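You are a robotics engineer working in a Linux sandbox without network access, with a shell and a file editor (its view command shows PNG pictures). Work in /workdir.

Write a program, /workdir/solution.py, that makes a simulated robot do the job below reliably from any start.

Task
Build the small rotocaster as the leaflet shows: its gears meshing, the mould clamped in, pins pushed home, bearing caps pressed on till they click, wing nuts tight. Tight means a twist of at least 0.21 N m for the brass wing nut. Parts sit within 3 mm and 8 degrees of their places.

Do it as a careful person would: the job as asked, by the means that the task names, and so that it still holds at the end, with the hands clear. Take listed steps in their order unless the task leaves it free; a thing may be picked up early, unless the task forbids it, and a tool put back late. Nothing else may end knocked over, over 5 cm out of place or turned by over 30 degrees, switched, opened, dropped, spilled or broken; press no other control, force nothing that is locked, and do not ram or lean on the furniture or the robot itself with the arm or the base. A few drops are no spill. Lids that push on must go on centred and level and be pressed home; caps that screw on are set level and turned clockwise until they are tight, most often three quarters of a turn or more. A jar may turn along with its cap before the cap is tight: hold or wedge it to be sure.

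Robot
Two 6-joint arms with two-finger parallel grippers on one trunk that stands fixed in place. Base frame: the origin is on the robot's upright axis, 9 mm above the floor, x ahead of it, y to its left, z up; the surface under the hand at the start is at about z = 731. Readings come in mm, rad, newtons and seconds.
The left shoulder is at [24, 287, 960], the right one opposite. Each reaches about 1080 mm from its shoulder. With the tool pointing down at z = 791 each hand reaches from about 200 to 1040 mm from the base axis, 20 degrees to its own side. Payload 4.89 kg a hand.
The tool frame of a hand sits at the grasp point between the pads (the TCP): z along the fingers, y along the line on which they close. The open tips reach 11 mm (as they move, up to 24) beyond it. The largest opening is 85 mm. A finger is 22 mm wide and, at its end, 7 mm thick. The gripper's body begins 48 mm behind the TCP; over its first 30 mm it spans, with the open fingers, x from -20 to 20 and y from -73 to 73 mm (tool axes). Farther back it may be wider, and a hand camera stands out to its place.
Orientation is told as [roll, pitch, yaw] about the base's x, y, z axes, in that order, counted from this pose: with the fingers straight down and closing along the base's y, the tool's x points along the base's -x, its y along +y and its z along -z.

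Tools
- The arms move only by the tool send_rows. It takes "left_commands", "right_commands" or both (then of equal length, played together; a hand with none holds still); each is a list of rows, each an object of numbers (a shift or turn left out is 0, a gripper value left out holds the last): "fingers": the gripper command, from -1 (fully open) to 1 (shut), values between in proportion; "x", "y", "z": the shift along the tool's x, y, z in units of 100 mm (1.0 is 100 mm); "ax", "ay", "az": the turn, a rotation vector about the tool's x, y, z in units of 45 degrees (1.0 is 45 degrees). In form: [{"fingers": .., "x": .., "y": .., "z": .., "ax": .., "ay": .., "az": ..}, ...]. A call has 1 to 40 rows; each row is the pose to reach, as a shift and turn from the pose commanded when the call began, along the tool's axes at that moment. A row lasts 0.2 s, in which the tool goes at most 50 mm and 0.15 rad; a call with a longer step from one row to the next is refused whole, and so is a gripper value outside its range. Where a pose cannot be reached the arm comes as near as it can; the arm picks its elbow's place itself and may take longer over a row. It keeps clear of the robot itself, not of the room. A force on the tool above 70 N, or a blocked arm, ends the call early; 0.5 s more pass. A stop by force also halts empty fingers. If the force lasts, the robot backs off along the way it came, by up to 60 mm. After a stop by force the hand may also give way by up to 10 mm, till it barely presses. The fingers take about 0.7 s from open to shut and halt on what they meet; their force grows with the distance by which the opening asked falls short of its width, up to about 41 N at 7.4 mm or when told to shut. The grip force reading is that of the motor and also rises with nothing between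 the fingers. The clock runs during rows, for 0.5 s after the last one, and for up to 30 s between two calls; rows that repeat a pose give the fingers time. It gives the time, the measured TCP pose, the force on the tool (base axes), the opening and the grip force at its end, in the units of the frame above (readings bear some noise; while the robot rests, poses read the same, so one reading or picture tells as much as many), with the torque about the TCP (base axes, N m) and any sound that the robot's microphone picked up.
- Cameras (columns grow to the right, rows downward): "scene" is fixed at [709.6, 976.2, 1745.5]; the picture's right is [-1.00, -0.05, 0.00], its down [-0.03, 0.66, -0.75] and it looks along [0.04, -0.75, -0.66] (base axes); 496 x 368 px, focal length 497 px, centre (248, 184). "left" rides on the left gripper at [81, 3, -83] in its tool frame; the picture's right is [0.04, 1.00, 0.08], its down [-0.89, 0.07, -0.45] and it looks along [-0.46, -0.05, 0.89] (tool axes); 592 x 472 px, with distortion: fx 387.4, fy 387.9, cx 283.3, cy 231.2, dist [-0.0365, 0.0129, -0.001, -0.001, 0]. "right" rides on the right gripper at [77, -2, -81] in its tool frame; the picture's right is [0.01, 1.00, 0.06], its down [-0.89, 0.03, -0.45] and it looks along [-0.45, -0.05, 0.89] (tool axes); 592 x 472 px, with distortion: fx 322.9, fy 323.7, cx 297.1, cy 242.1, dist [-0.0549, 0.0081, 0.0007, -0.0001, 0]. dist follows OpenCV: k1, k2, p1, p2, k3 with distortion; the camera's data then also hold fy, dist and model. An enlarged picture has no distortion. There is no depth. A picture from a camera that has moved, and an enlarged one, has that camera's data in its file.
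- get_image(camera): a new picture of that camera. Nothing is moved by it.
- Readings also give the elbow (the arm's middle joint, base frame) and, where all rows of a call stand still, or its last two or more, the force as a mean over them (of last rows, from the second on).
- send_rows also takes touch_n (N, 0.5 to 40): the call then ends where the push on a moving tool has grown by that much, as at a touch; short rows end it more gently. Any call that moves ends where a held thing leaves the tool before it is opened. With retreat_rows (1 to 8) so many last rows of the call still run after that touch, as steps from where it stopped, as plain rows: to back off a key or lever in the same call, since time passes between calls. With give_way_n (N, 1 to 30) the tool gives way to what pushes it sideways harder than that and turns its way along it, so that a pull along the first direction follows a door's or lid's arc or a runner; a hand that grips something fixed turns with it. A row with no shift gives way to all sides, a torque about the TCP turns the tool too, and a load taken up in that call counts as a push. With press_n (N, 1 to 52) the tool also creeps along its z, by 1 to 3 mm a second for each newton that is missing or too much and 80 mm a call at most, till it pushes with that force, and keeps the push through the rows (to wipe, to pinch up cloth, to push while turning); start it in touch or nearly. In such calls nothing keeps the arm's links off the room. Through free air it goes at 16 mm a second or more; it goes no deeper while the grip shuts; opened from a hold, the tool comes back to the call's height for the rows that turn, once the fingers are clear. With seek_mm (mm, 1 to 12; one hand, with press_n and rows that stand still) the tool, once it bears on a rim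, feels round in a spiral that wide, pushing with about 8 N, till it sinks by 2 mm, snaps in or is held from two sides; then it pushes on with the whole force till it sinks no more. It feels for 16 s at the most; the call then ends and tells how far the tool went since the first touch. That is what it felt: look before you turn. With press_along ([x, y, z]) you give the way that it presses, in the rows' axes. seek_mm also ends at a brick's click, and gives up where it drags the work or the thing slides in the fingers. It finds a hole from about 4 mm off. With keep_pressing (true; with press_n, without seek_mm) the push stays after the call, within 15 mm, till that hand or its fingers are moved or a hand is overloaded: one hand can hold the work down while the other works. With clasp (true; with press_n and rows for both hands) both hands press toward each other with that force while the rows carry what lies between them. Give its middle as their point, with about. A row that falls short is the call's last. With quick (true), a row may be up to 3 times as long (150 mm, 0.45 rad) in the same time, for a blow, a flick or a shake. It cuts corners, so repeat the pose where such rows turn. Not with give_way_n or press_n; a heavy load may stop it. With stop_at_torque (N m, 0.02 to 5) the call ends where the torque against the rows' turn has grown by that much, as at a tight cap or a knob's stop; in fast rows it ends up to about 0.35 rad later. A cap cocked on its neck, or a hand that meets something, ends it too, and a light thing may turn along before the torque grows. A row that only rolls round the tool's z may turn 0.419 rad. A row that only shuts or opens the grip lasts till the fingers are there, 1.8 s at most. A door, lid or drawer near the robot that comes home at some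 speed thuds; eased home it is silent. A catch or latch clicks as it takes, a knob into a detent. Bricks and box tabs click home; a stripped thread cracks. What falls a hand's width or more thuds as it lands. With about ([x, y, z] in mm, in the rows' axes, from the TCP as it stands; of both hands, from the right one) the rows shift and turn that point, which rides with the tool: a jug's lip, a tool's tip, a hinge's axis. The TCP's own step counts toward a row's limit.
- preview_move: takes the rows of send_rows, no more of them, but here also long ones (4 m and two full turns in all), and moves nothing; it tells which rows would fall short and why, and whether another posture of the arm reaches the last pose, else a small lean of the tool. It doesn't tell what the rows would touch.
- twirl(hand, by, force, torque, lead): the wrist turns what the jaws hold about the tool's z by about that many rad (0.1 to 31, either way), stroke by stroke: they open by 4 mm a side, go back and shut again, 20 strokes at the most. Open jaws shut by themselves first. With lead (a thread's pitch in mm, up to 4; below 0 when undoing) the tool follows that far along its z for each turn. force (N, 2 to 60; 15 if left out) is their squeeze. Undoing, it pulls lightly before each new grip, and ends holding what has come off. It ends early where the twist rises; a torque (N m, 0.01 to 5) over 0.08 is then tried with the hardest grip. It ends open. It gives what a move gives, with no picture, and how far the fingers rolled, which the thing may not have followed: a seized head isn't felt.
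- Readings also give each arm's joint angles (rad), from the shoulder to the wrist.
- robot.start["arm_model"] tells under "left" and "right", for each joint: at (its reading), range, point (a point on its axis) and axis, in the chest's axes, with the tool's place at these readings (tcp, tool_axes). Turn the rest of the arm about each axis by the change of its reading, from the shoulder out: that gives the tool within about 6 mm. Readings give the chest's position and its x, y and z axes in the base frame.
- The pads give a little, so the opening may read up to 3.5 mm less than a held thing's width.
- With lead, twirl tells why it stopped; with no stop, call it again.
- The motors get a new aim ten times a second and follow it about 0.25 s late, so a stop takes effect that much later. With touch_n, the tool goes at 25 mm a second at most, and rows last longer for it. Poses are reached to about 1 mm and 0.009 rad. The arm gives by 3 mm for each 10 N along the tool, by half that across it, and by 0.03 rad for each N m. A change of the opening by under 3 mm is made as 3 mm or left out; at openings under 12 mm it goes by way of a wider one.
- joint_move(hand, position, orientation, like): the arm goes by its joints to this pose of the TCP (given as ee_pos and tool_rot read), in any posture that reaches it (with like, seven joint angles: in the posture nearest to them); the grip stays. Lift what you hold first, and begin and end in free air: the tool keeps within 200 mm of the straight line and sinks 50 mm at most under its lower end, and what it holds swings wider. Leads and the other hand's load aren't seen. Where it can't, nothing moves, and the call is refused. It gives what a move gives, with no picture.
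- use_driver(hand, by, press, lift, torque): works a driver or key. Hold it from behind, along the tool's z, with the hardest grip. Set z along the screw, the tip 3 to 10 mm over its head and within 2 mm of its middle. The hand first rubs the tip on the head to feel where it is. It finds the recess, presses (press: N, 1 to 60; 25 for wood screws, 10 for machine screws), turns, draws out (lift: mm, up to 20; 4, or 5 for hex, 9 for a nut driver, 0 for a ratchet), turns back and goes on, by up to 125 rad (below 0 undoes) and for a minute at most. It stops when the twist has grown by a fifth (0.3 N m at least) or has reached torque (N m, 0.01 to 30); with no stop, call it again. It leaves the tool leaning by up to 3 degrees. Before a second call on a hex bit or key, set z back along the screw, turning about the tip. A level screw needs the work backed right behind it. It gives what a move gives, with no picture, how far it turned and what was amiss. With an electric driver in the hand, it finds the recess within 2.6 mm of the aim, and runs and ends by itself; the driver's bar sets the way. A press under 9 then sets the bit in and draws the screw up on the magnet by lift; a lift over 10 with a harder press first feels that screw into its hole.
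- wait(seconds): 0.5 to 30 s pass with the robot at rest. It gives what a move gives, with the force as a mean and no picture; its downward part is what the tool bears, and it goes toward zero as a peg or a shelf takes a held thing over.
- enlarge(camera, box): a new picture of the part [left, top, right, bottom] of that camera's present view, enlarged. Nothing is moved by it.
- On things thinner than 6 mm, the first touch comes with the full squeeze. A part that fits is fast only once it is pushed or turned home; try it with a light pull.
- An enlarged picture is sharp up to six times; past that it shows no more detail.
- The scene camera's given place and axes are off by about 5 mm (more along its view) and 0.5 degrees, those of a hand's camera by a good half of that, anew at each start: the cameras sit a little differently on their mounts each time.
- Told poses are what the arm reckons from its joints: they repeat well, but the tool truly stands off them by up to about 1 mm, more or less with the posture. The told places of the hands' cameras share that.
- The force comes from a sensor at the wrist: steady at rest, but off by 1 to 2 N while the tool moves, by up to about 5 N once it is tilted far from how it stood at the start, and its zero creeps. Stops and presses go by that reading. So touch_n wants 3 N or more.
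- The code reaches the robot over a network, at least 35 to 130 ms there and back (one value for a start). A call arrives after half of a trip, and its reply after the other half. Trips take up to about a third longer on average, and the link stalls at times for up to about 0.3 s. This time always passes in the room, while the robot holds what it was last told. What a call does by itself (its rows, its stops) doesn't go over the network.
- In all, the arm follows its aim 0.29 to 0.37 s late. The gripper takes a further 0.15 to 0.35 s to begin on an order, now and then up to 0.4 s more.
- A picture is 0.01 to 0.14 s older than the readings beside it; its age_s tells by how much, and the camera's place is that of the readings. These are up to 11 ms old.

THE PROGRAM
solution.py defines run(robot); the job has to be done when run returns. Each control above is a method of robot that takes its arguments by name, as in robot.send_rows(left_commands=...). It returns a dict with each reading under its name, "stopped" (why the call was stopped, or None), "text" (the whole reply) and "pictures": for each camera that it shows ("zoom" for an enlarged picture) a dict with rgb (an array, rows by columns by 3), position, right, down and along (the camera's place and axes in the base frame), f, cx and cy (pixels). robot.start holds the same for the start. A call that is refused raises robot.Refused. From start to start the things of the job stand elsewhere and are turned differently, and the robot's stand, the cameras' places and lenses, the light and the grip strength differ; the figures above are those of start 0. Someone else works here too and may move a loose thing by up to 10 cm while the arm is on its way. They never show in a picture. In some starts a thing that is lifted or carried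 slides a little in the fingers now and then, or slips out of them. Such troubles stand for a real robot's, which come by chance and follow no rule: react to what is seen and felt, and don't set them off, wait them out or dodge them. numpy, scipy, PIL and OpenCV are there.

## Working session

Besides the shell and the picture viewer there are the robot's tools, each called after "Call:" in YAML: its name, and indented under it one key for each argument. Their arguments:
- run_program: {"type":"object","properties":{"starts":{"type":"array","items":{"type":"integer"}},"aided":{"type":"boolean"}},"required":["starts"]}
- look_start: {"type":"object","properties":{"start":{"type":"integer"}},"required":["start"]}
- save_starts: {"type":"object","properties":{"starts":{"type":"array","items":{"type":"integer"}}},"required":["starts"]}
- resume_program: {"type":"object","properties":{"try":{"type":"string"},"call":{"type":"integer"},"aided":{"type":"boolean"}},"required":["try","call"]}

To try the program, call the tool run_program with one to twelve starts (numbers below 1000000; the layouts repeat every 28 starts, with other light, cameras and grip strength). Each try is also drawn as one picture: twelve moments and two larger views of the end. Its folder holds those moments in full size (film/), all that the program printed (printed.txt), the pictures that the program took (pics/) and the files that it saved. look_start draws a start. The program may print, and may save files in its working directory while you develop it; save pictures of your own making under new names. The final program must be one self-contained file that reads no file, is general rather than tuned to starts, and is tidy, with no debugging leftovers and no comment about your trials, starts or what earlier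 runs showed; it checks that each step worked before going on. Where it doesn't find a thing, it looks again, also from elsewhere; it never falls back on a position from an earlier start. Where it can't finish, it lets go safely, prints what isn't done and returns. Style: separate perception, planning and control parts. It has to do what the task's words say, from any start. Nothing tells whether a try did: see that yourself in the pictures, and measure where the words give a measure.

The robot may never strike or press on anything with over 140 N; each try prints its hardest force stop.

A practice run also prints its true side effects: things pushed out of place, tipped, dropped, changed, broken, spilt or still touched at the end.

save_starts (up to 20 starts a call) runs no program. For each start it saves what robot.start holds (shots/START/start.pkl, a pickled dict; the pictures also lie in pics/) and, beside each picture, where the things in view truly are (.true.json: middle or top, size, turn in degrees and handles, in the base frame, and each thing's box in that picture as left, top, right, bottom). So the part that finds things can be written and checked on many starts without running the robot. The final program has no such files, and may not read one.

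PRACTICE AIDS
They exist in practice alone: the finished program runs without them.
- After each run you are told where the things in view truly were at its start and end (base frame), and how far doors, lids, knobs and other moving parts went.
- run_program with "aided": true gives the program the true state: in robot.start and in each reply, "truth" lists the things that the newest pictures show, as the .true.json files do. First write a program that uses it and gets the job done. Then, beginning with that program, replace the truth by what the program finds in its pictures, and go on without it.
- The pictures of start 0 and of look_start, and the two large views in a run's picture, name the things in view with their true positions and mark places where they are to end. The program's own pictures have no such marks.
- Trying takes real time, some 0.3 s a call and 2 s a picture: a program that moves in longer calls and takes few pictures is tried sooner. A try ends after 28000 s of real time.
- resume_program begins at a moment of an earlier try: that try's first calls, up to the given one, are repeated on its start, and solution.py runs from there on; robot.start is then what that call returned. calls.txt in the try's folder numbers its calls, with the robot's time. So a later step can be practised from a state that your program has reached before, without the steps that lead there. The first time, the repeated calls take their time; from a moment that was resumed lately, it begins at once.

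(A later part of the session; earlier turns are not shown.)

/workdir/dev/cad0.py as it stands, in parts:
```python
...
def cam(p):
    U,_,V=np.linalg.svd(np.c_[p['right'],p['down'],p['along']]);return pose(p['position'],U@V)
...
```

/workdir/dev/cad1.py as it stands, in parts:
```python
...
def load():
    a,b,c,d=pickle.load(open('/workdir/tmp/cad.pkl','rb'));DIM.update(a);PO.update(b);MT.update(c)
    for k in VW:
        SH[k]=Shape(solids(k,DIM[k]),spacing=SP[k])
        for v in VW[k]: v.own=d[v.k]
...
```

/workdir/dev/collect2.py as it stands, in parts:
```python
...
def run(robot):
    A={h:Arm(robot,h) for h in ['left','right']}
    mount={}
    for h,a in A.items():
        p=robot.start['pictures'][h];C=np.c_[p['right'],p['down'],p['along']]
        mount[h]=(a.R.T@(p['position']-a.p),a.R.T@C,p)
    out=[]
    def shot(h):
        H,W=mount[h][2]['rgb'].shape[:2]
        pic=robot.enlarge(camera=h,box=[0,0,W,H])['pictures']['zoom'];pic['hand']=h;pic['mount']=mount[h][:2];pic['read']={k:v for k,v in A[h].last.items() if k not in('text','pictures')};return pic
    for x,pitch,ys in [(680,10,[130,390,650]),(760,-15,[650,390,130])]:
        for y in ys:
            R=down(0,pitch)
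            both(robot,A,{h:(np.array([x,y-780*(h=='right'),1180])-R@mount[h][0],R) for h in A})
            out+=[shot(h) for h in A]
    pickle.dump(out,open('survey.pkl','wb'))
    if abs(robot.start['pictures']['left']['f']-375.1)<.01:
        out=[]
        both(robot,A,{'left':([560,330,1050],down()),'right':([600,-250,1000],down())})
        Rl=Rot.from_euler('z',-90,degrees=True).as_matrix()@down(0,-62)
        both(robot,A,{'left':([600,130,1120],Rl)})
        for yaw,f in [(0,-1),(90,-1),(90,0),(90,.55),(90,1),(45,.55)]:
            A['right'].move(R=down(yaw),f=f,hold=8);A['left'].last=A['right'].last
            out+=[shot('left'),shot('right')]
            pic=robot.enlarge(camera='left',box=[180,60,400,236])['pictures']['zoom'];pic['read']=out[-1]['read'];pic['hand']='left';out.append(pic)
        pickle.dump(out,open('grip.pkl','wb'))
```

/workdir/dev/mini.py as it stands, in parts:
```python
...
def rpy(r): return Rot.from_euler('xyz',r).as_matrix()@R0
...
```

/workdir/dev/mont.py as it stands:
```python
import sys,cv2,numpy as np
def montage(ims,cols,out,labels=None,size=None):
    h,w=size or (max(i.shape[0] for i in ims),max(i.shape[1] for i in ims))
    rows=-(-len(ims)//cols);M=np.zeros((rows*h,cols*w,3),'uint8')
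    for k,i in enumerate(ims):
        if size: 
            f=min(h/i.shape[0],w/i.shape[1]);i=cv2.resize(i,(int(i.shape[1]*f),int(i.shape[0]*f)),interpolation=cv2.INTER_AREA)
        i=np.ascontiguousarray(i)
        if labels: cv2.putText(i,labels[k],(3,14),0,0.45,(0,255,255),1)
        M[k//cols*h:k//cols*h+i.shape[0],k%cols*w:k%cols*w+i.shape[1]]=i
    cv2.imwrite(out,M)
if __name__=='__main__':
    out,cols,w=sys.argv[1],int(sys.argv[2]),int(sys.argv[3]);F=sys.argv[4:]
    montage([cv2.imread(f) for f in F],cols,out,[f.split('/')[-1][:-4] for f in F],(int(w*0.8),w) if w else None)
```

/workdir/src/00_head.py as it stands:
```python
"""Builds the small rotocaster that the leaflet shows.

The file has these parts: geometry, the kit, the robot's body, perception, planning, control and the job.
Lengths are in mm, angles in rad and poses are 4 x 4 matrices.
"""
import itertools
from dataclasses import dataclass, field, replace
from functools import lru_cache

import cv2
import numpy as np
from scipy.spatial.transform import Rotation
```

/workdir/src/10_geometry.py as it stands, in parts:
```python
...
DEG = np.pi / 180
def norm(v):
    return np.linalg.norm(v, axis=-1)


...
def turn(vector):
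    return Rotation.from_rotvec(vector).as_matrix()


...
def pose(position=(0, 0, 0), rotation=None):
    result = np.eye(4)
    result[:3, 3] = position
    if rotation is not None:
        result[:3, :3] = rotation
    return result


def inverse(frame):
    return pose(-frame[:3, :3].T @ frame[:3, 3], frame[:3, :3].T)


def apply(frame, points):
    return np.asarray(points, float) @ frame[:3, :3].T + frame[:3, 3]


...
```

```bash
cd /workdir/dev && python3 -c "
import pickle;from mont import *
S=pickle.load(open('../runs/007_start7/survey.pkl','rb'));G=pickle.load(open('../runs/007_start7/grip.pkl','rb'))
print({k:v for k,v in S[0].items() if k in('f','cx','cy')},S[0]['rgb'].shape)
montage([p['rgb'][...,::-1] for p in S],4,'../tmp/a.png',size=(320,400))
montage([G[i]['rgb'][...,::-1] for i in [0,3,9,15,11,10]],3,'../tmp/b.png')
print([g['read']['right_width'] for g in G[::3]])"
```

```text
{'f': 339.8, 'cx': 298.9, 'cy': 235.2} (476, 592, 3)
[85.0, 85.0, 42.7, 18.9, 0.0, 18.9]
```

View /workdir/tmp/a.png

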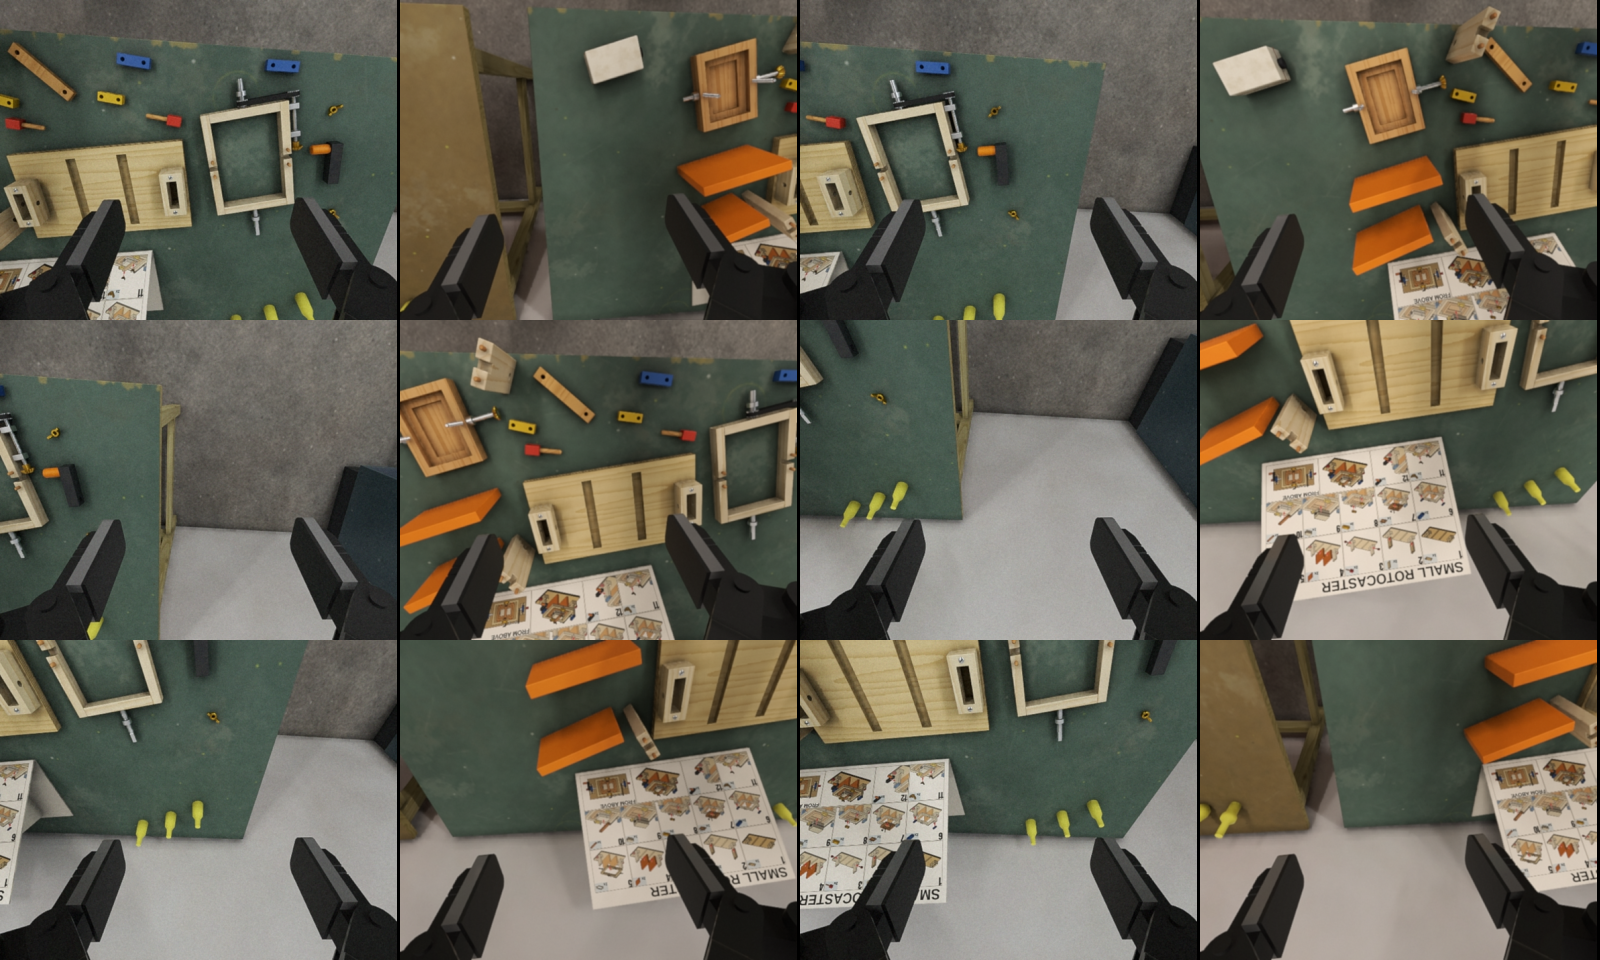

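View /workdir/tmp/b.png

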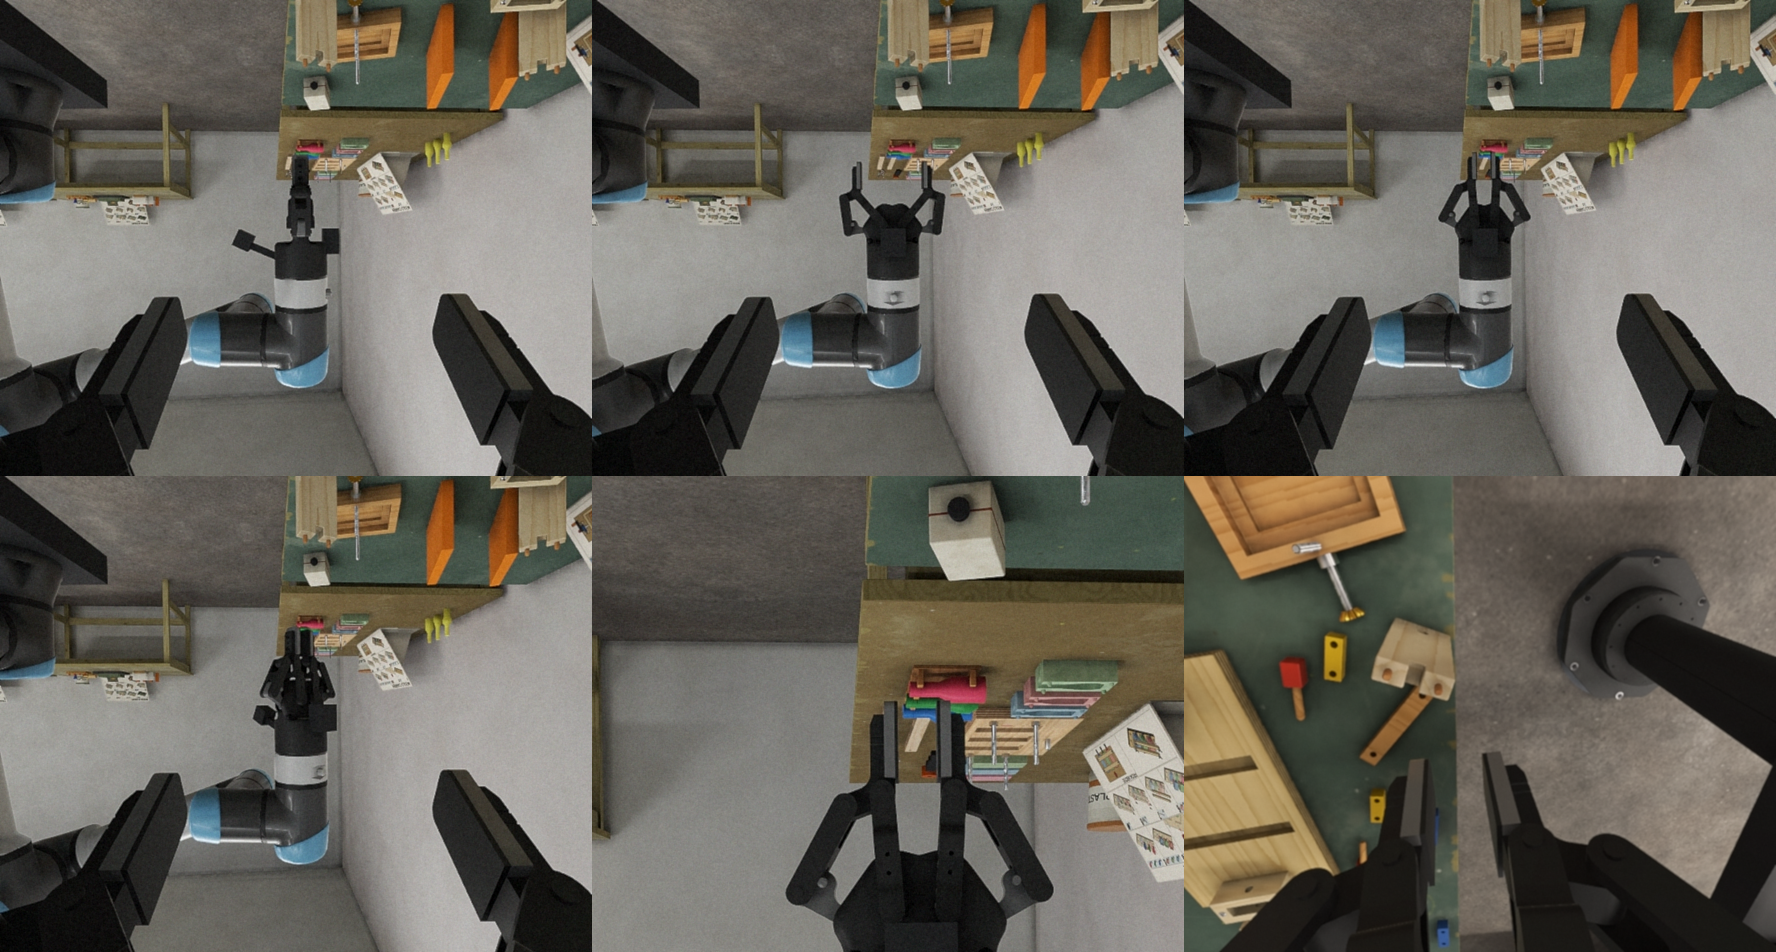

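```bash
cd /workdir/dev && cat > g1.py <<'EOF'
from cad0 import *
from mont import *
from mini import rpy
G=pickle.load(open('../runs/007_start7/grip.pkl','rb'))
M=pose([.53,-2.69,5.3],turn(np.array([.087,-.2,-.012])*DEG))
ims=[]
for i,ax,k,z0,z1,w in [(0,0,2.3,-320,40,140),(5,1,4.6,-140,40,80),(11,1,4.6,-140,40,70)]:
    p=G[i];T=pose(p['read']['right_ee_pos'],rpy(p['read']['right_tool_rot']))
    a,z=np.meshgrid(np.arange(-w,w,1/k),np.arange(z0,z1,1/k));P=np.zeros(a.shape+(3,));P[...,ax]=a;P[...,2]=z
    q=apply(inverse(cam(p)@M)@T,P);uv=(q[...,:2]/q[...,2:]*p['f']+[p['cx']-.5,p['cy']-.5]).astype('f4')
    im=cv2.remap((255*(p['rgb'][...,::-1]/255)**.55).astype('u1'),uv,None,cv2.INTER_LINEAR)
    for t in range(-320,140,20):
        cv2.line(im,(int((t+w)*k),0),(int((t+w)*k),2000),(0,200,255),1);cv2.line(im,(0,int((t-z0)*k)),(2000,int((t-z0)*k)),(0,200,255),1)
        cv2.putText(im,str(t),(int((t+w)*k),12),0,.4,(0,0,255),1);cv2.putText(im,str(t),(0,int((t-z0)*k)),0,.4,(0,0,255),1)
    ims.append(im[:826])
cv2.imwrite('../tmp/a.png',np.hstack(ims))
EOF
python3 g1.py; sed -i 's/\[(680,10,\[130,390,650\]),(760,-15,\[650,390,130\])\]/[(670,10,[130,390,650]),(780,0,[650,390,130])]/; s/<.01:/<-1:/' collect2.py; sed -i 's/,1180\]/,1180-40*(x>700)]/; s/(780,0,/(765,-3,/' collect2.py; cp collect2.py ../solution.py
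```

```text
(no output)
```

View /workdir/tmp/a.png

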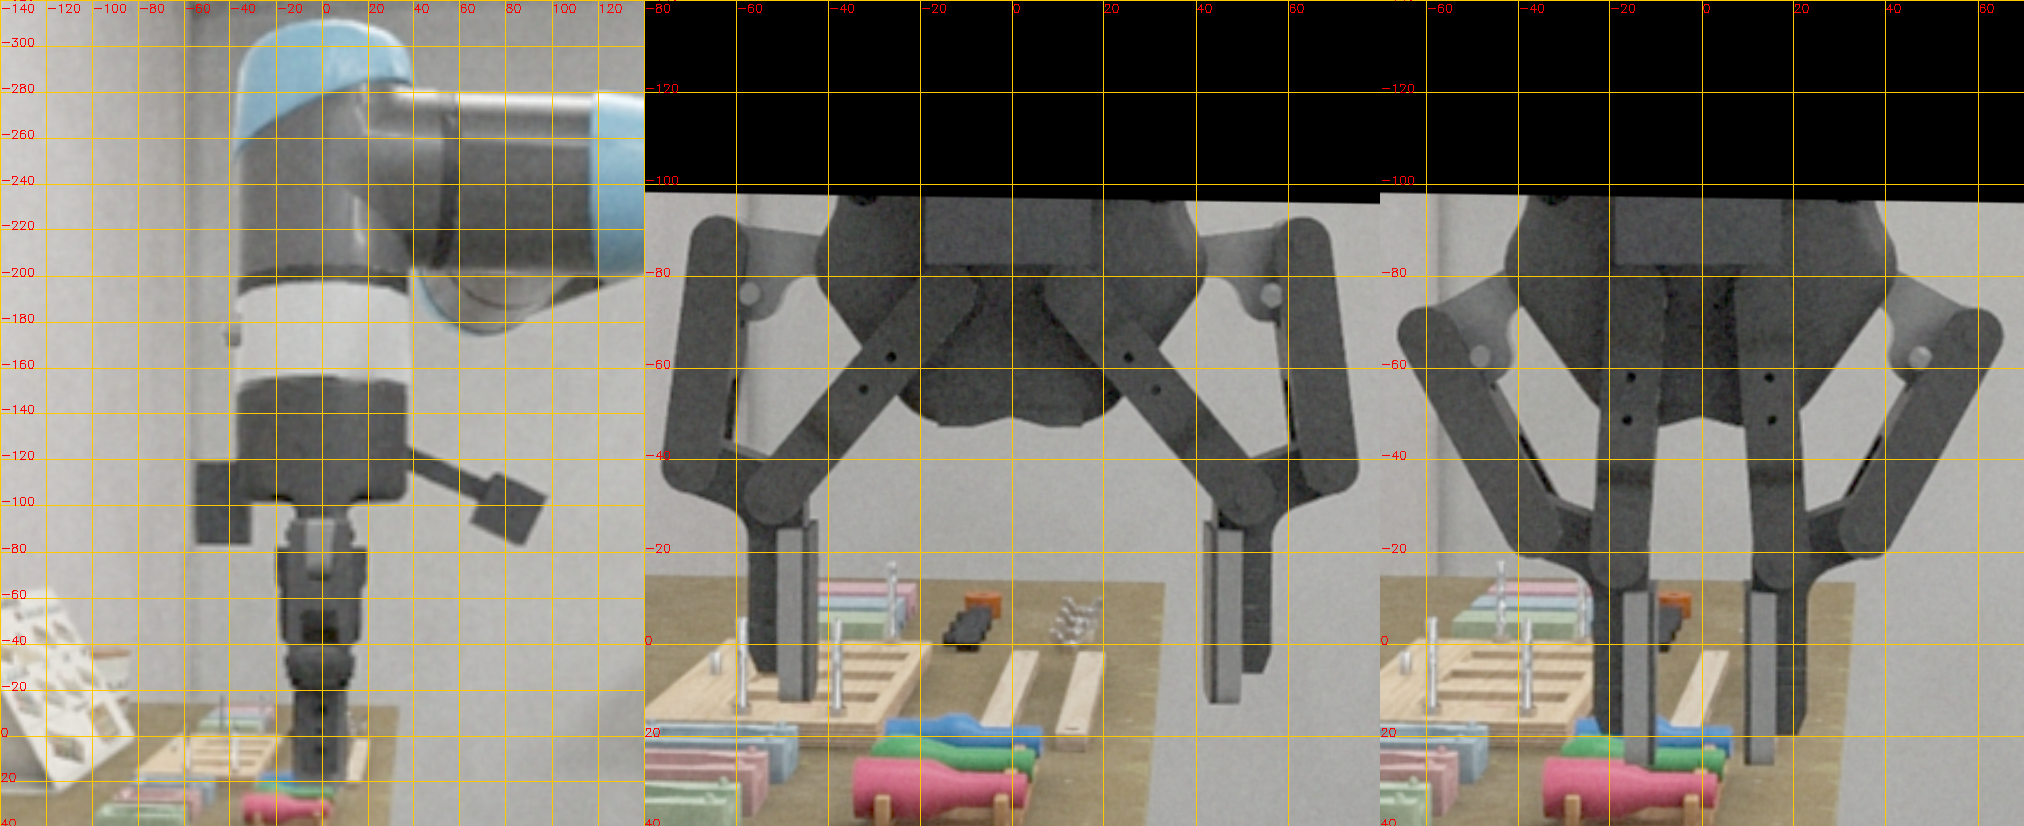

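Call:
run_program:
  starts: [0,1,2,4,5,9,11,13,14,16,19,23]
  aided: true

```text
start 0: the program ran to its end; ended at 14 s after 18 calls; force stops 0; side effects: none; picture: runs/008_start0/film.png
truly, at the start (base frame, mm): caster base middle [904.0, -141.0, 758.0], turned -102.0 degrees; caster upright middle [856.0, -664.0, 793.0], turned -59.0 degrees; locking pin middle [710.0, 40.0, 740.0], turned -112.0 degrees; loading rest middle [806.0, -427.0, 784.0], turned 5.0 degrees; caster upright middle [935.0, -368.0, 793.0], turned 138.0 degrees; locking pin middle [637.0, -156.0, 740.0], turned -70.0 degrees; loading rest middle [1027.0, -512.0, 784.0], turned -4.0 degrees; outer frame middle [867.0, 176.0, 748.0], turned 1.0 degrees; inner frame middle [700.0, -432.0, 766.0], turned -9.0 degrees; trial mould middle [648.0, -578.0, 754.0], turned 105.0 degrees; clamp bar middle [619.0, -332.0, 737.0], turned 163.0 degrees; caster crank middle [985.0, 341.0, 742.0], turned -7.0 degrees; long bearing cap middle [706.0, 318.0, 739.0], turned -10.0 degrees; long bearing cap middle [734.0, -79.0, 739.0], turned -6.0 degrees; short bearing cap middle [758.0, -15.0, 739.0], turned 102.0 degrees; short bearing cap middle [726.0, -198.0, 739.0], turned -154.0 degrees
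truly, at the end (base frame, mm): caster base middle [904.0, -141.0, 758.0], turned -102.0 degrees; caster upright middle [856.0, -664.0, 793.0], turned -59.0 degrees; locking pin middle [710.0, 40.0, 740.0], turned -112.0 degrees; loading rest middle [806.0, -427.0, 784.0], turned 5.0 degrees; caster upright middle [935.0, -368.0, 793.0], turned 138.0 degrees; locking pin middle [637.0, -156.0, 740.0], turned -70.0 degrees; loading rest middle [1027.0, -512.0, 784.0], turned -4.0 degrees; outer frame middle [867.0, 176.0, 748.0], turned 1.0 degrees; inner frame middle [700.0, -432.0, 766.0], turned -9.0 degrees; clamp bar middle [619.0, -332.0, 737.0], turned 163.0 degrees; caster crank middle [985.0, 341.0, 742.0], turned -7.0 degrees; long bearing cap middle [706.0, 318.0, 739.0], turned -10.0 degrees; long bearing cap middle [734.0, -79.0, 739.0], turned -6.0 degrees; short bearing cap middle [758.0, -15.0, 739.0], turned 102.0 degrees; short bearing cap middle [726.0, -198.0, 739.0], turned -154.0 degrees; brass wing nut middle [774.0, 334.0, 739.0], turned 13.0 degrees

start 1: the program ran to its end; ended at 15 s after 18 calls; force stops 0; side effects: none; picture: runs/008_start1/film.png
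truly, at the start (base frame, mm): caster base middle [860.0, 6.0, 762.0], turned -109.0 degrees; caster upright middle [991.0, -94.0, 796.0], turned -34.0 degrees; locking pin middle [681.0, 153.0, 745.0], turned 68.0 degrees; loading rest middle [799.0, -383.0, 788.0], turned -3.0 degrees; caster upright middle [982.0, -260.0, 796.0], turned -74.0 degrees; locking pin middle [807.0, -254.0, 745.0], turned 20.0 degrees; loading rest middle [922.0, -383.0, 788.0], turned 18.0 degrees; outer frame middle [800.0, 302.0, 753.0], turned 4.0 degrees; inner frame middle [682.0, -244.0, 770.0], turned -19.0 degrees; trial mould middle [735.0, -511.0, 758.0], turned 18.0 degrees; clamp bar middle [689.0, -65.0, 742.0], turned 178.0 degrees; caster crank middle [833.0, 445.0, 747.0], turned 38.0 degrees; long bearing cap middle [723.0, 79.0, 744.0], turned -18.0 degrees; long bearing cap middle [641.0, 165.0, 744.0], turned 145.0 degrees; short bearing cap middle [997.0, 435.0, 744.0], turned 166.0 degrees; short bearing cap middle [641.0, -47.0, 744.0], turned 101.0 degrees
truly, at the end (base frame, mm): caster base middle [860.0, 6.0, 762.0], turned -109.0 degrees; caster upright middle [991.0, -94.0, 796.0], turned -34.0 degrees; locking pin middle [681.0, 153.0, 745.0], turned 68.0 degrees; loading rest middle [799.0, -383.0, 788.0], turned -3.0 degrees; caster upright middle [982.0, -260.0, 796.0], turned -74.0 degrees; locking pin middle [807.0, -254.0, 745.0], turned 20.0 degrees; loading rest middle [922.0, -383.0, 788.0], turned 18.0 degrees; outer frame middle [800.0, 302.0, 753.0], turned 4.0 degrees; inner frame middle [682.0, -244.0, 770.0], turned -19.0 degrees; trial mould middle [735.0, -511.0, 758.0], turned 18.0 degrees; clamp bar middle [689.0, -65.0, 742.0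], turned 178.0 degrees; caster crank middle [833.0, 445.0, 747.0], turned 38.0 degrees; long bearing cap middle [723.0, 79.0, 744.0], turned -18.0 degrees; long bearing cap middle [641.0, 165.0, 744.0], turned 145.0 degrees; short bearing cap middle [997.0, 435.0, 744.0], turned 166.0 degrees; short bearing cap middle [641.0, -47.0, 744.0], turned 101.0 degrees

start 2: the program ran to its end; ended at 15 s after 18 calls; force stops 0; side effects: none; picture: runs/008_start2/film.png
truly, at the start (base frame, mm): caster base middle [883.0, 76.0, 762.0], turned -80.0 degrees; caster upright middle [682.0, -454.0, 797.0], turned -111.0 degrees; locking pin middle [741.0, 130.0, 744.0], turned -73.0 degrees; loading rest middle [877.0, -316.0, 789.0], turned 14.0 degrees; caster upright middle [882.0, -155.0, 797.0], turned 162.0 degrees; locking pin middle [679.0, 197.0, 744.0], turned -90.0 degrees; loading rest middle [1029.0, -312.0, 789.0], turned 2.0 degrees; outer frame middle [859.0, 353.0, 752.0], turned 7.0 degrees; inner frame middle [722.0, -300.0, 770.0], turned 13.0 degrees; trial mould middle [760.0, -461.0, 758.0], turned -66.0 degrees; clamp bar middle [674.0, -99.0, 741.0], turned -5.0 degrees; caster crank middle [725.0, 483.0, 746.0], turned 69.0 degrees; long bearing cap middle [647.0, 291.0, 743.0], turned -20.0 degrees; long bearing cap middle [738.0, -43.0, 743.0], turned -120.0 degrees; short bearing cap middle [763.0, 33.0, 743.0], turned 103.0 degrees; short bearing cap middle [831.0, 512.0, 743.0], turned 162.0 degrees
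truly, at the end (base frame, mm): caster base middle [883.0, 76.0, 762.0], turned -80.0 degrees; caster upright middle [682.0, -454.0, 797.0], turned -111.0 degrees; locking pin middle [741.0, 130.0, 744.0], turned -73.0 degrees; loading rest middle [877.0, -316.0, 789.0], turned 14.0 degrees; caster upright middle [882.0, -155.0, 797.0], turned 162.0 degrees; locking pin middle [679.0, 197.0, 744.0], turned -90.0 degrees; loading rest middle [1029.0, -312.0, 789.0], turned 2.0 degrees; outer frame middle [859.0, 353.0, 752.0], turned 7.0 degrees; inner frame middle [722.0, -300.0, 770.0], turned 13.0 degrees; trial mould middle [760.0, -461.0, 758.0], turned -66.0 degrees; clamp bar middle [674.0, -99.0, 741.0], turned -5.0 degrees; caster crank middle [725.0, 483.0, 746.0], turned 69.0 degrees; long bearing cap middle [647.0, 291.0, 743.0], turned -20.0 degrees; long bearing cap middle [738.0, -43.0, 743.0], turned -120.0 degrees; short bearing cap middle [763.0, 33.0, 743.0], turned 103.0 degrees; short bearing cap middle [831.0, 512.0, 743.0], turned 162.0 degrees

start 4: the program ran to its end; ended at 15 s after 18 calls; force stops 0; side effects: none; picture: runs/008_start4/film.png
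truly, at the start (base frame, mm): caster base middle [881.0, -182.0, 765.0], turned -106.0 degrees; caster upright middle [676.0, -394.0, 800.0], turned 70.0 degrees; locking pin middle [643.0, 13.0, 747.0], turned -101.0 degrees; loading rest middle [775.0, -518.0, 791.0], turned 12.0 degrees; caster upright middle [639.0, -475.0, 800.0], turned 170.0 degrees; locking pin middle [696.0, -14.0, 747.0], turned 70.0 degrees; loading rest middle [901.0, -541.0, 791.0], turned 4.0 degrees; outer frame middle [831.0, 154.0, 755.0], turned -4.0 degrees; inner frame middle [645.0, -652.0, 773.0], turned 175.0 degrees; trial mould middle [1085.0, -447.0, 761.0], turned 32.0 degrees; clamp bar middle [635.0, -305.0, 744.0], turned -21.0 degrees; caster crank middle [781.0, 307.0, 749.0], turned 45.0 degrees; long bearing cap middle [699.0, -93.0, 746.0], turned 100.0 degrees; long bearing cap middle [688.0, -179.0, 746.0], turned 10.0 degrees; short bearing cap middle [654.0, 301.0, 746.0], turned 126.0 degrees; short bearing cap middle [923.0, -435.0, 746.0], turned 1.0 degrees
truly, at the end (base frame, mm): caster base middle [881.0, -182.0, 765.0], turned -106.0 degrees; caster upright middle [676.0, -394.0, 800.0], turned 70.0 degrees; locking pin middle [643.0, 13.0, 747.0], turned -101.0 degrees; loading rest middle [775.0, -518.0, 791.0], turned 12.0 degrees; caster upright middle [639.0, -475.0, 800.0], turned 170.0 degrees; locking pin middle [696.0, -14.0, 747.0], turned 70.0 degrees; loading rest middle [901.0, -541.0, 791.0], turned 4.0 degrees; outer frame middle [831.0, 154.0, 755.0], turned -4.0 degrees; trial mould middle [1085.0, -447.0, 761.0], turned 32.0 degrees; clamp bar middle [635.0, -305.0, 744.0], turned -21.0 degrees; caster crank middle [781.0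, 307.0, 749.0], turned 45.0 degrees; long bearing cap middle [699.0, -93.0, 746.0], turned 100.0 degrees; long bearing cap middle [688.0, -179.0, 746.0], turned 10.0 degrees; short bearing cap middle [654.0, 301.0, 746.0], turned 126.0 degrees; short bearing cap middle [923.0, -435.0, 746.0], turned 1.0 degrees; brass wing nut middle [725.0, -261.0, 746.0], turned -90.0 degrees

start 5: the program ran to its end; ended at 14 s after 18 calls; force stops 0; side effects: none; picture: runs/008_start5/film.png
truly, at the start (base frame, mm): caster base middle [873.0, -34.0, 774.0], turned -92.0 degrees; caster upright middle [926.0, -463.0, 808.0], turned 12.0 degrees; locking pin middle [641.0, 154.0, 757.0], turned -86.0 degrees; loading rest middle [848.0, -373.0, 800.0], turned -9.0 degrees; caster upright middle [951.0, -257.0, 808.0], turned -165.0 degrees; locking pin middle [644.0, -5.0, 757.0], turned -82.0 degrees; loading rest middle [898.0, -307.0, 800.0], turned 14.0 degrees; outer frame middle [844.0, 240.0, 765.0], turned 7.0 degrees; inner frame middle [700.0, -340.0, 782.0], turned 164.0 degrees; trial mould middle [758.0, -543.0, 770.0], turned -67.0 degrees; clamp bar middle [741.0, 23.0, 754.0], turned -12.0 degrees; caster crank middle [832.0, 408.0, 759.0], turned 71.0 degrees; long bearing cap middle [659.0, -111.0, 756.0], turned 167.0 degrees; long bearing cap middle [690.0, 376.0, 756.0], turned 122.0 degrees; short bearing cap middle [834.0, -252.0, 756.0], turned -116.0 degrees; short bearing cap middle [999.0, 1.0, 756.0], turned -100.0 degrees
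truly, at the end (base frame, mm): caster base middle [873.0, -34.0, 774.0], turned -92.0 degrees; caster upright middle [926.0, -463.0, 808.0], turned 12.0 degrees; locking pin middle [641.0, 154.0, 757.0], turned -86.0 degrees; loading rest middle [848.0, -373.0, 800.0], turned -9.0 degrees; locking pin middle [644.0, -5.0, 757.0], turned -82.0 degrees; loading rest middle [898.0, -307.0, 800.0], turned 14.0 degrees; outer frame middle [844.0, 240.0, 765.0], turned 7.0 degrees; inner frame middle [700.0, -340.0, 782.0], turned 164.0 degrees; trial mould middle [758.0, -543.0, 770.0], turned -67.0 degrees; clamp bar middle [741.0, 23.0, 754.0], turned -12.0 degrees; caster crank middle [832.0, 408.0, 759.0], turned 71.0 degrees; long bearing cap middle [659.0, -111.0, 756.0], turned 167.0 degrees; long bearing cap middle [690.0, 376.0, 756.0], turned 122.0 degrees; short bearing cap middle [999.0, 1.0, 756.0], turned -100.0 degrees; brass wing nut middle [678.0, 114.0, 756.0], turned 139.0 degrees; leaflet middle [1158.0, -15.0, 886.0], turned -79.0 degrees

start 9: the program ran to its end; ended at 16 s after 18 calls; force stops 0; side effects: none; picture: runs/008_start9/film.png
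truly, at the start (base frame, mm): caster base middle [913.0, 190.0, 767.0], turned -91.0 degrees; caster upright middle [764.0, -18.0, 803.0], turned 98.0 degrees; locking pin middle [663.0, -9.0, 749.0], turned -80.0 degrees; loading rest middle [835.0, -172.0, 795.0], turned -17.0 degrees; caster upright middle [1003.0, -140.0, 803.0], turned 162.0 degrees; locking pin middle [1004.0, -46.0, 749.0], turned -123.0 degrees; loading rest middle [890.0, -237.0, 795.0], turned -4.0 degrees; outer frame middle [782.0, 471.0, 757.0], turned 1.0 degrees; inner frame middle [694.0, -180.0, 776.0], turned 138.0 degrees; trial mould middle [782.0, -403.0, 763.0], turned 179.0 degrees; clamp bar middle [661.0, 115.0, 746.0], turned -13.0 degrees; caster crank middle [788.0, 620.0, 751.0], turned 98.0 degrees; long bearing cap middle [739.0, 227.0, 748.0], turned 16.0 degrees; long bearing cap middle [683.0, 305.0, 748.0], turned 5.0 degrees; short bearing cap middle [778.0, 305.0, 748.0], turned 108.0 degrees; short bearing cap middle [711.0, 654.0, 748.0], turned 138.0 degrees
truly, at the end (base frame, mm): caster base middle [913.0, 190.0, 767.0], turned -91.0 degrees; caster upright middle [764.0, -18.0, 803.0], turned 98.0 degrees; locking pin middle [663.0, -9.0, 749.0], turned -80.0 degrees; loading rest middle [835.0, -172.0, 795.0], turned -17.0 degrees; caster upright middle [1003.0, -140.0, 803.0], turned 162.0 degrees; locking pin middle [1004.0, -46.0, 749.0], turned -123.0 degrees; loading rest middle [890.0, -237.0, 795.0], turned -4.0 degrees; outer frame middle [782.0, 471.0, 757.0], turned 1.0 degrees; inner frame middle [694.0, -180.0, 776.0], turned 138.0 degrees; trial mould middle [782.0, -403.0, 763.0], turned 179.0 degrees; clamp bar middle [661.0,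 115.0, 746.0], turned -13.0 degrees; caster crank middle [788.0, 620.0, 751.0], turned 98.0 degrees; long bearing cap middle [739.0, 227.0, 748.0], turned 16.0 degrees; long bearing cap middle [683.0, 305.0, 748.0], turned 5.0 degrees; short bearing cap middle [778.0, 305.0, 748.0], turned 108.0 degrees; short bearing cap middle [711.0, 654.0, 748.0], turned 138.0 degrees

start 11: the program ran to its end; ended at 16 s after 18 calls; force stops 0; side effects: none; picture: runs/008_start11/film.png
truly, at the start (base frame, mm): caster base middle [899.0, 139.0, 769.0], turned -91.0 degrees; caster upright middle [737.0, -73.0, 804.0], turned -133.0 degrees; locking pin middle [614.0, 88.0, 751.0], turned -113.0 degrees; loading rest middle [850.0, -224.0, 795.0], turned -7.0 degrees; caster upright middle [857.0, -101.0, 804.0], turned 6.0 degrees; locking pin middle [613.0, 248.0, 751.0], turned 77.0 degrees; loading rest middle [987.0, -234.0, 795.0], turned 6.0 degrees; outer frame middle [770.0, 409.0, 759.0], turned 6.0 degrees; inner frame middle [704.0, -250.0, 777.0], turned 28.0 degrees; trial mould middle [835.0, -396.0, 765.0], turned -167.0 degrees; clamp bar middle [655.0, -5.0, 748.0], turned -44.0 degrees; caster crank middle [816.0, 569.0, 753.0], turned 99.0 degrees; long bearing cap middle [680.0, 96.0, 750.0], turned -12.0 degrees; long bearing cap middle [750.0, 70.0, 750.0], turned -57.0 degrees; short bearing cap middle [984.0, -110.0, 750.0], turned -24.0 degrees; short bearing cap middle [754.0, 208.0, 750.0], turned -175.0 degrees
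truly, at the end (base frame, mm): caster base middle [899.0, 139.0, 769.0], turned -91.0 degrees; locking pin middle [614.0, 88.0, 751.0], turned -113.0 degrees; locking pin middle [613.0, 248.0, 751.0], turned 77.0 degrees; loading rest middle [987.0, -234.0, 795.0], turned 6.0 degrees; outer frame middle [770.0, 409.0, 759.0], turned 6.0 degrees; trial mould middle [835.0, -396.0, 765.0], turned -167.0 degrees; clamp bar middle [655.0, -5.0, 748.0], turned -44.0 degrees; caster crank middle [816.0, 569.0, 753.0], turned 99.0 degrees; long bearing cap middle [680.0, 96.0, 750.0], turned -12.0 degrees; long bearing cap middle [750.0, 70.0, 750.0], turned -57.0 degrees; short bearing cap middle [754.0, 208.0, 750.0], turned -175.0 degrees; brass wing nut middle [713.0, 609.0, 750.0], turned -4.0 degrees; brass wing nut middle [587.0, 312.0, 750.0], turned -55.0 degrees; leaflet middle [1134.0, 193.0, 880.0], turned -86.0 degrees; green lower jacket middle [949.0, -873.0, 758.0], turned -85.0 degrees; pink silicone sleeve middle [782.0, -915.0, 770.0], turned -85.0 degrees

start 13: the program ran to its end; ended at 15 s after 18 calls; force stops 0; side effects: none; picture: runs/008_start13/film.png
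truly, at the start (base frame, mm): caster base middle [869.0, -34.0, 774.0], turned -95.0 degrees; caster upright middle [979.0, -493.0, 808.0], turned 10.0 degrees; locking pin middle [648.0, 123.0, 757.0], turned -87.0 degrees; loading rest middle [749.0, -443.0, 800.0], turned -16.0 degrees; caster upright middle [918.0, -264.0, 808.0], turned 154.0 degrees; locking pin middle [705.0, 120.0, 757.0], turned 20.0 degrees; loading rest middle [843.0, -421.0, 800.0], turned 11.0 degrees; outer frame middle [794.0, 283.0, 765.0], turned -7.0 degrees; inner frame middle [632.0, -339.0, 782.0], turned -11.0 degrees; trial mould middle [1092.0, -329.0, 770.0], turned 10.0 degrees; clamp bar middle [628.0, -113.0, 755.0], turned -57.0 degrees; caster crank middle [840.0, 426.0, 759.0], turned 19.0 degrees; long bearing cap middle [722.0, -137.0, 756.0], turned -107.0 degrees; long bearing cap middle [666.0, 41.0, 756.0], turned 21.0 degrees; short bearing cap middle [732.0, -75.0, 756.0], turned 143.0 degrees; short bearing cap middle [739.0, 0.0, 756.0], turned 95.0 degrees
truly, at the end (base frame, mm): caster base middle [869.0, -34.0, 774.0], turned -95.0 degrees; caster upright middle [979.0, -493.0, 808.0], turned 10.0 degrees; locking pin middle [648.0, 123.0, 757.0], turned -87.0 degrees; loading rest middle [749.0, -443.0, 800.0], turned -16.0 degrees; caster upright middle [918.0, -264.0, 808.0], turned 154.0 degrees; locking pin middle [705.0, 120.0, 757.0], turned 20.0 degrees; loading rest middle [843.0, -421.0, 800.0], turned 11.0 degrees; outer frame middle [794.0, 283.0, 765.0], turned -7.0 degrees; inner frame middle [632.0, -339.0, 782.0], turned -11.0 degrees; trial mould middle [1092.0, -329.0, 770.0], turned 10.0 degrees; clamp bar middle [628.0, -113.0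, 755.0], turned -57.0 degrees; caster crank middle [840.0, 426.0, 759.0], turned 19.0 degrees; long bearing cap middle [722.0, -137.0, 756.0], turned -107.0 degrees; long bearing cap middle [666.0, 41.0, 756.0], turned 21.0 degrees; short bearing cap middle [732.0, -75.0, 756.0], turned 143.0 degrees; short bearing cap middle [739.0, 0.0, 756.0], turned 95.0 degrees

start 14: the program ran to its end; ended at 16 s after 18 calls; force stops 0; side effects: none; picture: runs/008_start14/film.png
truly, at the start (base frame, mm): caster base middle [890.0, -37.0, 765.0], turned -73.0 degrees; caster upright middle [729.0, -116.0, 803.0], turned -136.0 degrees; locking pin middle [709.0, 33.0, 746.0], turned -106.0 degrees; loading rest middle [901.0, -437.0, 794.0], turned -4.0 degrees; caster upright middle [922.0, -261.0, 803.0], turned -92.0 degrees; locking pin middle [648.0, 87.0, 746.0], turned -103.0 degrees; loading rest middle [987.0, -392.0, 794.0], turned -5.0 degrees; outer frame middle [762.0, 253.0, 755.0], turned -166.0 degrees; inner frame middle [762.0, -372.0, 774.0], turned -82.0 degrees; trial mould middle [829.0, -573.0, 761.0], turned -179.0 degrees; clamp bar middle [650.0, -170.0, 743.0], turned 24.0 degrees; caster crank middle [791.0, 405.0, 749.0], turned 43.0 degrees; long bearing cap middle [659.0, -38.0, 745.0], turned -164.0 degrees; long bearing cap middle [742.0, -45.0, 745.0], turned 102.0 degrees; short bearing cap middle [843.0, 484.0, 745.0], turned 3.0 degrees; short bearing cap middle [762.0, -262.0, 745.0], turned 5.0 degrees
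truly, at the end (base frame, mm): caster base middle [890.0, -37.0, 765.0], turned -73.0 degrees; caster upright middle [729.0, -116.0, 803.0], turned -136.0 degrees; locking pin middle [709.0, 33.0, 746.0], turned -106.0 degrees; loading rest middle [901.0, -437.0, 794.0], turned -4.0 degrees; caster upright middle [922.0, -261.0, 803.0], turned -92.0 degrees; locking pin middle [648.0, 87.0, 746.0], turned -103.0 degrees; loading rest middle [987.0, -392.0, 794.0], turned -5.0 degrees; outer frame middle [762.0, 253.0, 755.0], turned -166.0 degrees; inner frame middle [762.0, -372.0, 774.0], turned -82.0 degrees; trial mould middle [829.0, -573.0, 761.0], turned -179.0 degrees; clamp bar middle [650.0, -170.0, 743.0], turned 24.0 degrees; caster crank middle [791.0, 405.0, 749.0], turned 43.0 degrees; long bearing cap middle [659.0, -38.0, 745.0], turned -164.0 degrees; long bearing cap middle [742.0, -45.0, 745.0], turned 102.0 degrees; short bearing cap middle [843.0, 484.0, 745.0], turned 3.0 degrees; short bearing cap middle [762.0, -262.0, 745.0], turned 5.0 degrees

start 16: the program ran to its end; ended at 15 s after 18 calls; force stops 0; side effects: none; picture: runs/008_start16/film.png
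truly, at the start (base frame, mm): caster base middle [960.0, -136.0, 773.0], turned 94.0 degrees; caster upright middle [816.0, -429.0, 806.0], turned 166.0 degrees; locking pin middle [695.0, -18.0, 756.0], turned -98.0 degrees; loading rest middle [955.0, -433.0, 798.0], turned 20.0 degrees; caster upright middle [785.0, -179.0, 806.0], turned 3.0 degrees; locking pin middle [655.0, -11.0, 756.0], turned -95.0 degrees; loading rest middle [888.0, -391.0, 798.0], turned -15.0 degrees; outer frame middle [857.0, 207.0, 763.0], turned -11.0 degrees; inner frame middle [723.0, -371.0, 781.0], turned -2.0 degrees; trial mould middle [907.0, -587.0, 769.0], turned 96.0 degrees; clamp bar middle [713.0, -179.0, 753.0], turned 28.0 degrees; caster crank middle [804.0, 360.0, 758.0], turned 68.0 degrees; long bearing cap middle [771.0, 11.0, 755.0], turned 94.0 degrees; long bearing cap middle [747.0, -84.0, 755.0], turned -135.0 degrees; short bearing cap middle [641.0, -114.0, 755.0], turned 104.0 degrees; short bearing cap middle [661.0, -191.0, 755.0], turned -82.0 degrees
truly, at the end (base frame, mm): caster base middle [960.0, -136.0, 773.0], turned 94.0 degrees; caster upright middle [816.0, -429.0, 806.0], turned 166.0 degrees; locking pin middle [695.0, -18.0, 756.0], turned -98.0 degrees; loading rest middle [955.0, -433.0, 798.0], turned 20.0 degrees; caster upright middle [785.0, -179.0, 806.0], turned 3.0 degrees; locking pin middle [655.0, -11.0, 756.0], turned -95.0 degrees; loading rest middle [888.0, -391.0, 798.0], turned -15.0 degrees; outer frame middle [857.0, 207.0, 763.0], turned -11.0 degrees; inner frame middle [723.0, -371.0, 781.0], turned -2.0 degrees; trial mould middle [907.0, -587.0, 769.0], turned 96.0 degrees; clamp bar middle [713.0,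 -179.0, 753.0], turned 28.0 degrees; caster crank middle [804.0, 360.0, 758.0], turned 68.0 degrees; long bearing cap middle [771.0, 11.0, 755.0], turned 94.0 degrees; long bearing cap middle [747.0, -84.0, 755.0], turned -135.0 degrees; short bearing cap middle [641.0, -114.0, 755.0], turned 104.0 degrees; short bearing cap middle [661.0, -191.0, 755.0], turned -82.0 degrees

start 19: the program ran to its end; ended at 15 s after 18 calls; force stops 0; side effects: none; picture: runs/008_start19/film.png
truly, at the start (base frame, mm): caster base middle [925.0, 161.0, 775.0], turned -87.0 degrees; caster upright middle [986.0, -106.0, 811.0], turned 158.0 degrees; locking pin middle [747.0, 265.0, 757.0], turned 19.0 degrees; loading rest middle [810.0, -167.0, 802.0], turned 1.0 degrees; caster upright middle [833.0, -302.0, 811.0], turned -29.0 degrees; locking pin middle [738.0, 706.0, 757.0], turned 156.0 degrees; loading rest middle [979.0, -230.0, 802.0], turned -23.0 degrees; outer frame middle [833.0, 453.0, 765.0], turned 3.0 degrees; inner frame middle [679.0, -118.0, 783.0], turned -2.0 degrees; trial mould middle [1092.0, -189.0, 771.0], turned 63.0 degrees; clamp bar middle [715.0, 90.0, 754.0], turned 64.0 degrees; caster crank middle [989.0, 594.0, 759.0], turned 16.0 degrees; long bearing cap middle [673.0, 316.0, 756.0], turned -175.0 degrees; long bearing cap middle [669.0, 171.0, 756.0], turned 16.0 degrees; short bearing cap middle [645.0, 401.0, 756.0], turned -78.0 degrees; short bearing cap middle [757.0, 202.0, 756.0], turned 94.0 degrees
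truly, at the end (base frame, mm): caster base middle [925.0, 161.0, 775.0], turned -87.0 degrees; caster upright middle [986.0, -106.0, 811.0], turned 158.0 degrees; locking pin middle [747.0, 265.0, 757.0], turned 19.0 degrees; loading rest middle [810.0, -167.0, 802.0], turned 1.0 degrees; caster upright middle [833.0, -302.0, 811.0], turned -29.0 degrees; locking pin middle [738.0, 706.0, 757.0], turned 156.0 degrees; loading rest middle [979.0, -230.0, 802.0], turned -23.0 degrees; outer frame middle [833.0, 453.0, 765.0], turned 3.0 degrees; inner frame middle [679.0, -118.0, 783.0], turned -2.0 degrees; trial mould middle [1092.0, -189.0, 771.0], turned 63.0 degrees; clamp bar middle [715.0, 90.0, 754.0], turned 64.0 degrees; caster crank middle [989.0, 594.0, 759.0], turned 16.0 degrees; long bearing cap middle [673.0, 316.0, 756.0], turned -175.0 degrees; long bearing cap middle [669.0, 171.0, 756.0], turned 16.0 degrees; short bearing cap middle [645.0, 401.0, 756.0], turned -78.0 degrees; short bearing cap middle [757.0, 202.0, 756.0], turned 94.0 degrees

start 23: the program ran to its end; ended at 16 s after 18 calls; force stops 0; side effects: none; picture: runs/008_start23/film.png
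truly, at the start (base frame, mm): caster base middle [925.0, 243.0, 767.0], turned -95.0 degrees; caster upright middle [1048.0, -20.0, 802.0], turned -46.0 degrees; locking pin middle [649.0, 256.0, 749.0], turned 108.0 degrees; loading rest middle [854.0, -149.0, 794.0], turned 9.0 degrees; caster upright middle [840.0, -285.0, 802.0], turned 123.0 degrees; locking pin middle [754.0, 414.0, 749.0], turned -134.0 degrees; loading rest middle [927.0, -128.0, 794.0], turned 13.0 degrees; outer frame middle [837.0, 561.0, 757.0], turned -1.0 degrees; inner frame middle [715.0, -18.0, 775.0], turned -6.0 degrees; trial mould middle [754.0, -150.0, 763.0], turned 30.0 degrees; clamp bar middle [696.0, 114.0, 746.0], turned 115.0 degrees; caster crank middle [973.0, 749.0, 751.0], turned -12.0 degrees; long bearing cap middle [754.0, 266.0, 748.0], turned 6.0 degrees; long bearing cap middle [632.0, 411.0, 748.0], turned -164.0 degrees; short bearing cap middle [677.0, 390.0, 748.0], turned 76.0 degrees; short bearing cap middle [724.0, 773.0, 748.0], turned 43.0 degrees
truly, at the end (base frame, mm): caster base middle [925.0, 243.0, 767.0], turned -95.0 degrees; caster upright middle [1048.0, -20.0, 802.0], turned -46.0 degrees; locking pin middle [649.0, 256.0, 749.0], turned 108.0 degrees; loading rest middle [854.0, -149.0, 794.0], turned 9.0 degrees; caster upright middle [840.0, -285.0, 802.0], turned 123.0 degrees; locking pin middle [754.0, 414.0, 749.0], turned -134.0 degrees; loading rest middle [927.0, -128.0, 794.0], turned 13.0 degrees; outer frame middle [837.0, 561.0, 757.0], turned -1.0 degrees; inner frame middle [715.0, -18.0, 775.0], turned -6.0 degrees; trial mould middle [754.0, -150.0, 763.0], turned 30.0 degrees; clamp bar middle [696.0, 114.0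, 746.0], turned 115.0 degrees; caster crank middle [973.0, 749.0, 751.0], turned -12.0 degrees; long bearing cap middle [754.0, 266.0, 748.0], turned 6.0 degrees; long bearing cap middle [632.0, 411.0, 748.0], turned -164.0 degrees; short bearing cap middle [677.0, 390.0, 748.0], turned 76.0 degrees; short bearing cap middle [724.0, 773.0, 748.0], turned 43.0 degrees
```

```bash
cd /workdir/dev
cat > o1.py <<'EOF'
from cad0 import *
from mont import *
ims=[];L=[0,1,2,4,5,9,11,13,14,16,19,23]
for s in L:
    S=pickle.load(open(f'../runs/008_start{s}/survey.pkl','rb'))
    y,x=np.meshgrid(np.arange(950,-950,-2.9),np.arange(1350,500,-2.9));P=np.dstack([x,y,x*0+742])
    best=np.full(x.shape,1e9);im=np.zeros(x.shape+(3,),'u1')
    for p in S:
        q=apply(inverse(cam(p)),P);uv=(q[...,:2]/q[...,2:]*p['f']+[p['cx']-.5,p['cy']-.5]).astype('f4')
        d=norm(q)+1e4*((uv<0)|(uv>[591,475])).any(-1)+1e3*((uv[...,1]>280)&(abs(uv[...,0]-296)>90))
        k=d<best;best[k]=d[k];im[k]=cv2.remap(p['rgb'][...,::-1],uv,None,cv2.INTER_LINEAR)[k]
    ims.append(im)
montage(ims,3,'../tmp/a.png',[str(s) for s in L])
EOF
python3 o1.py
```

```text
(no output)
```

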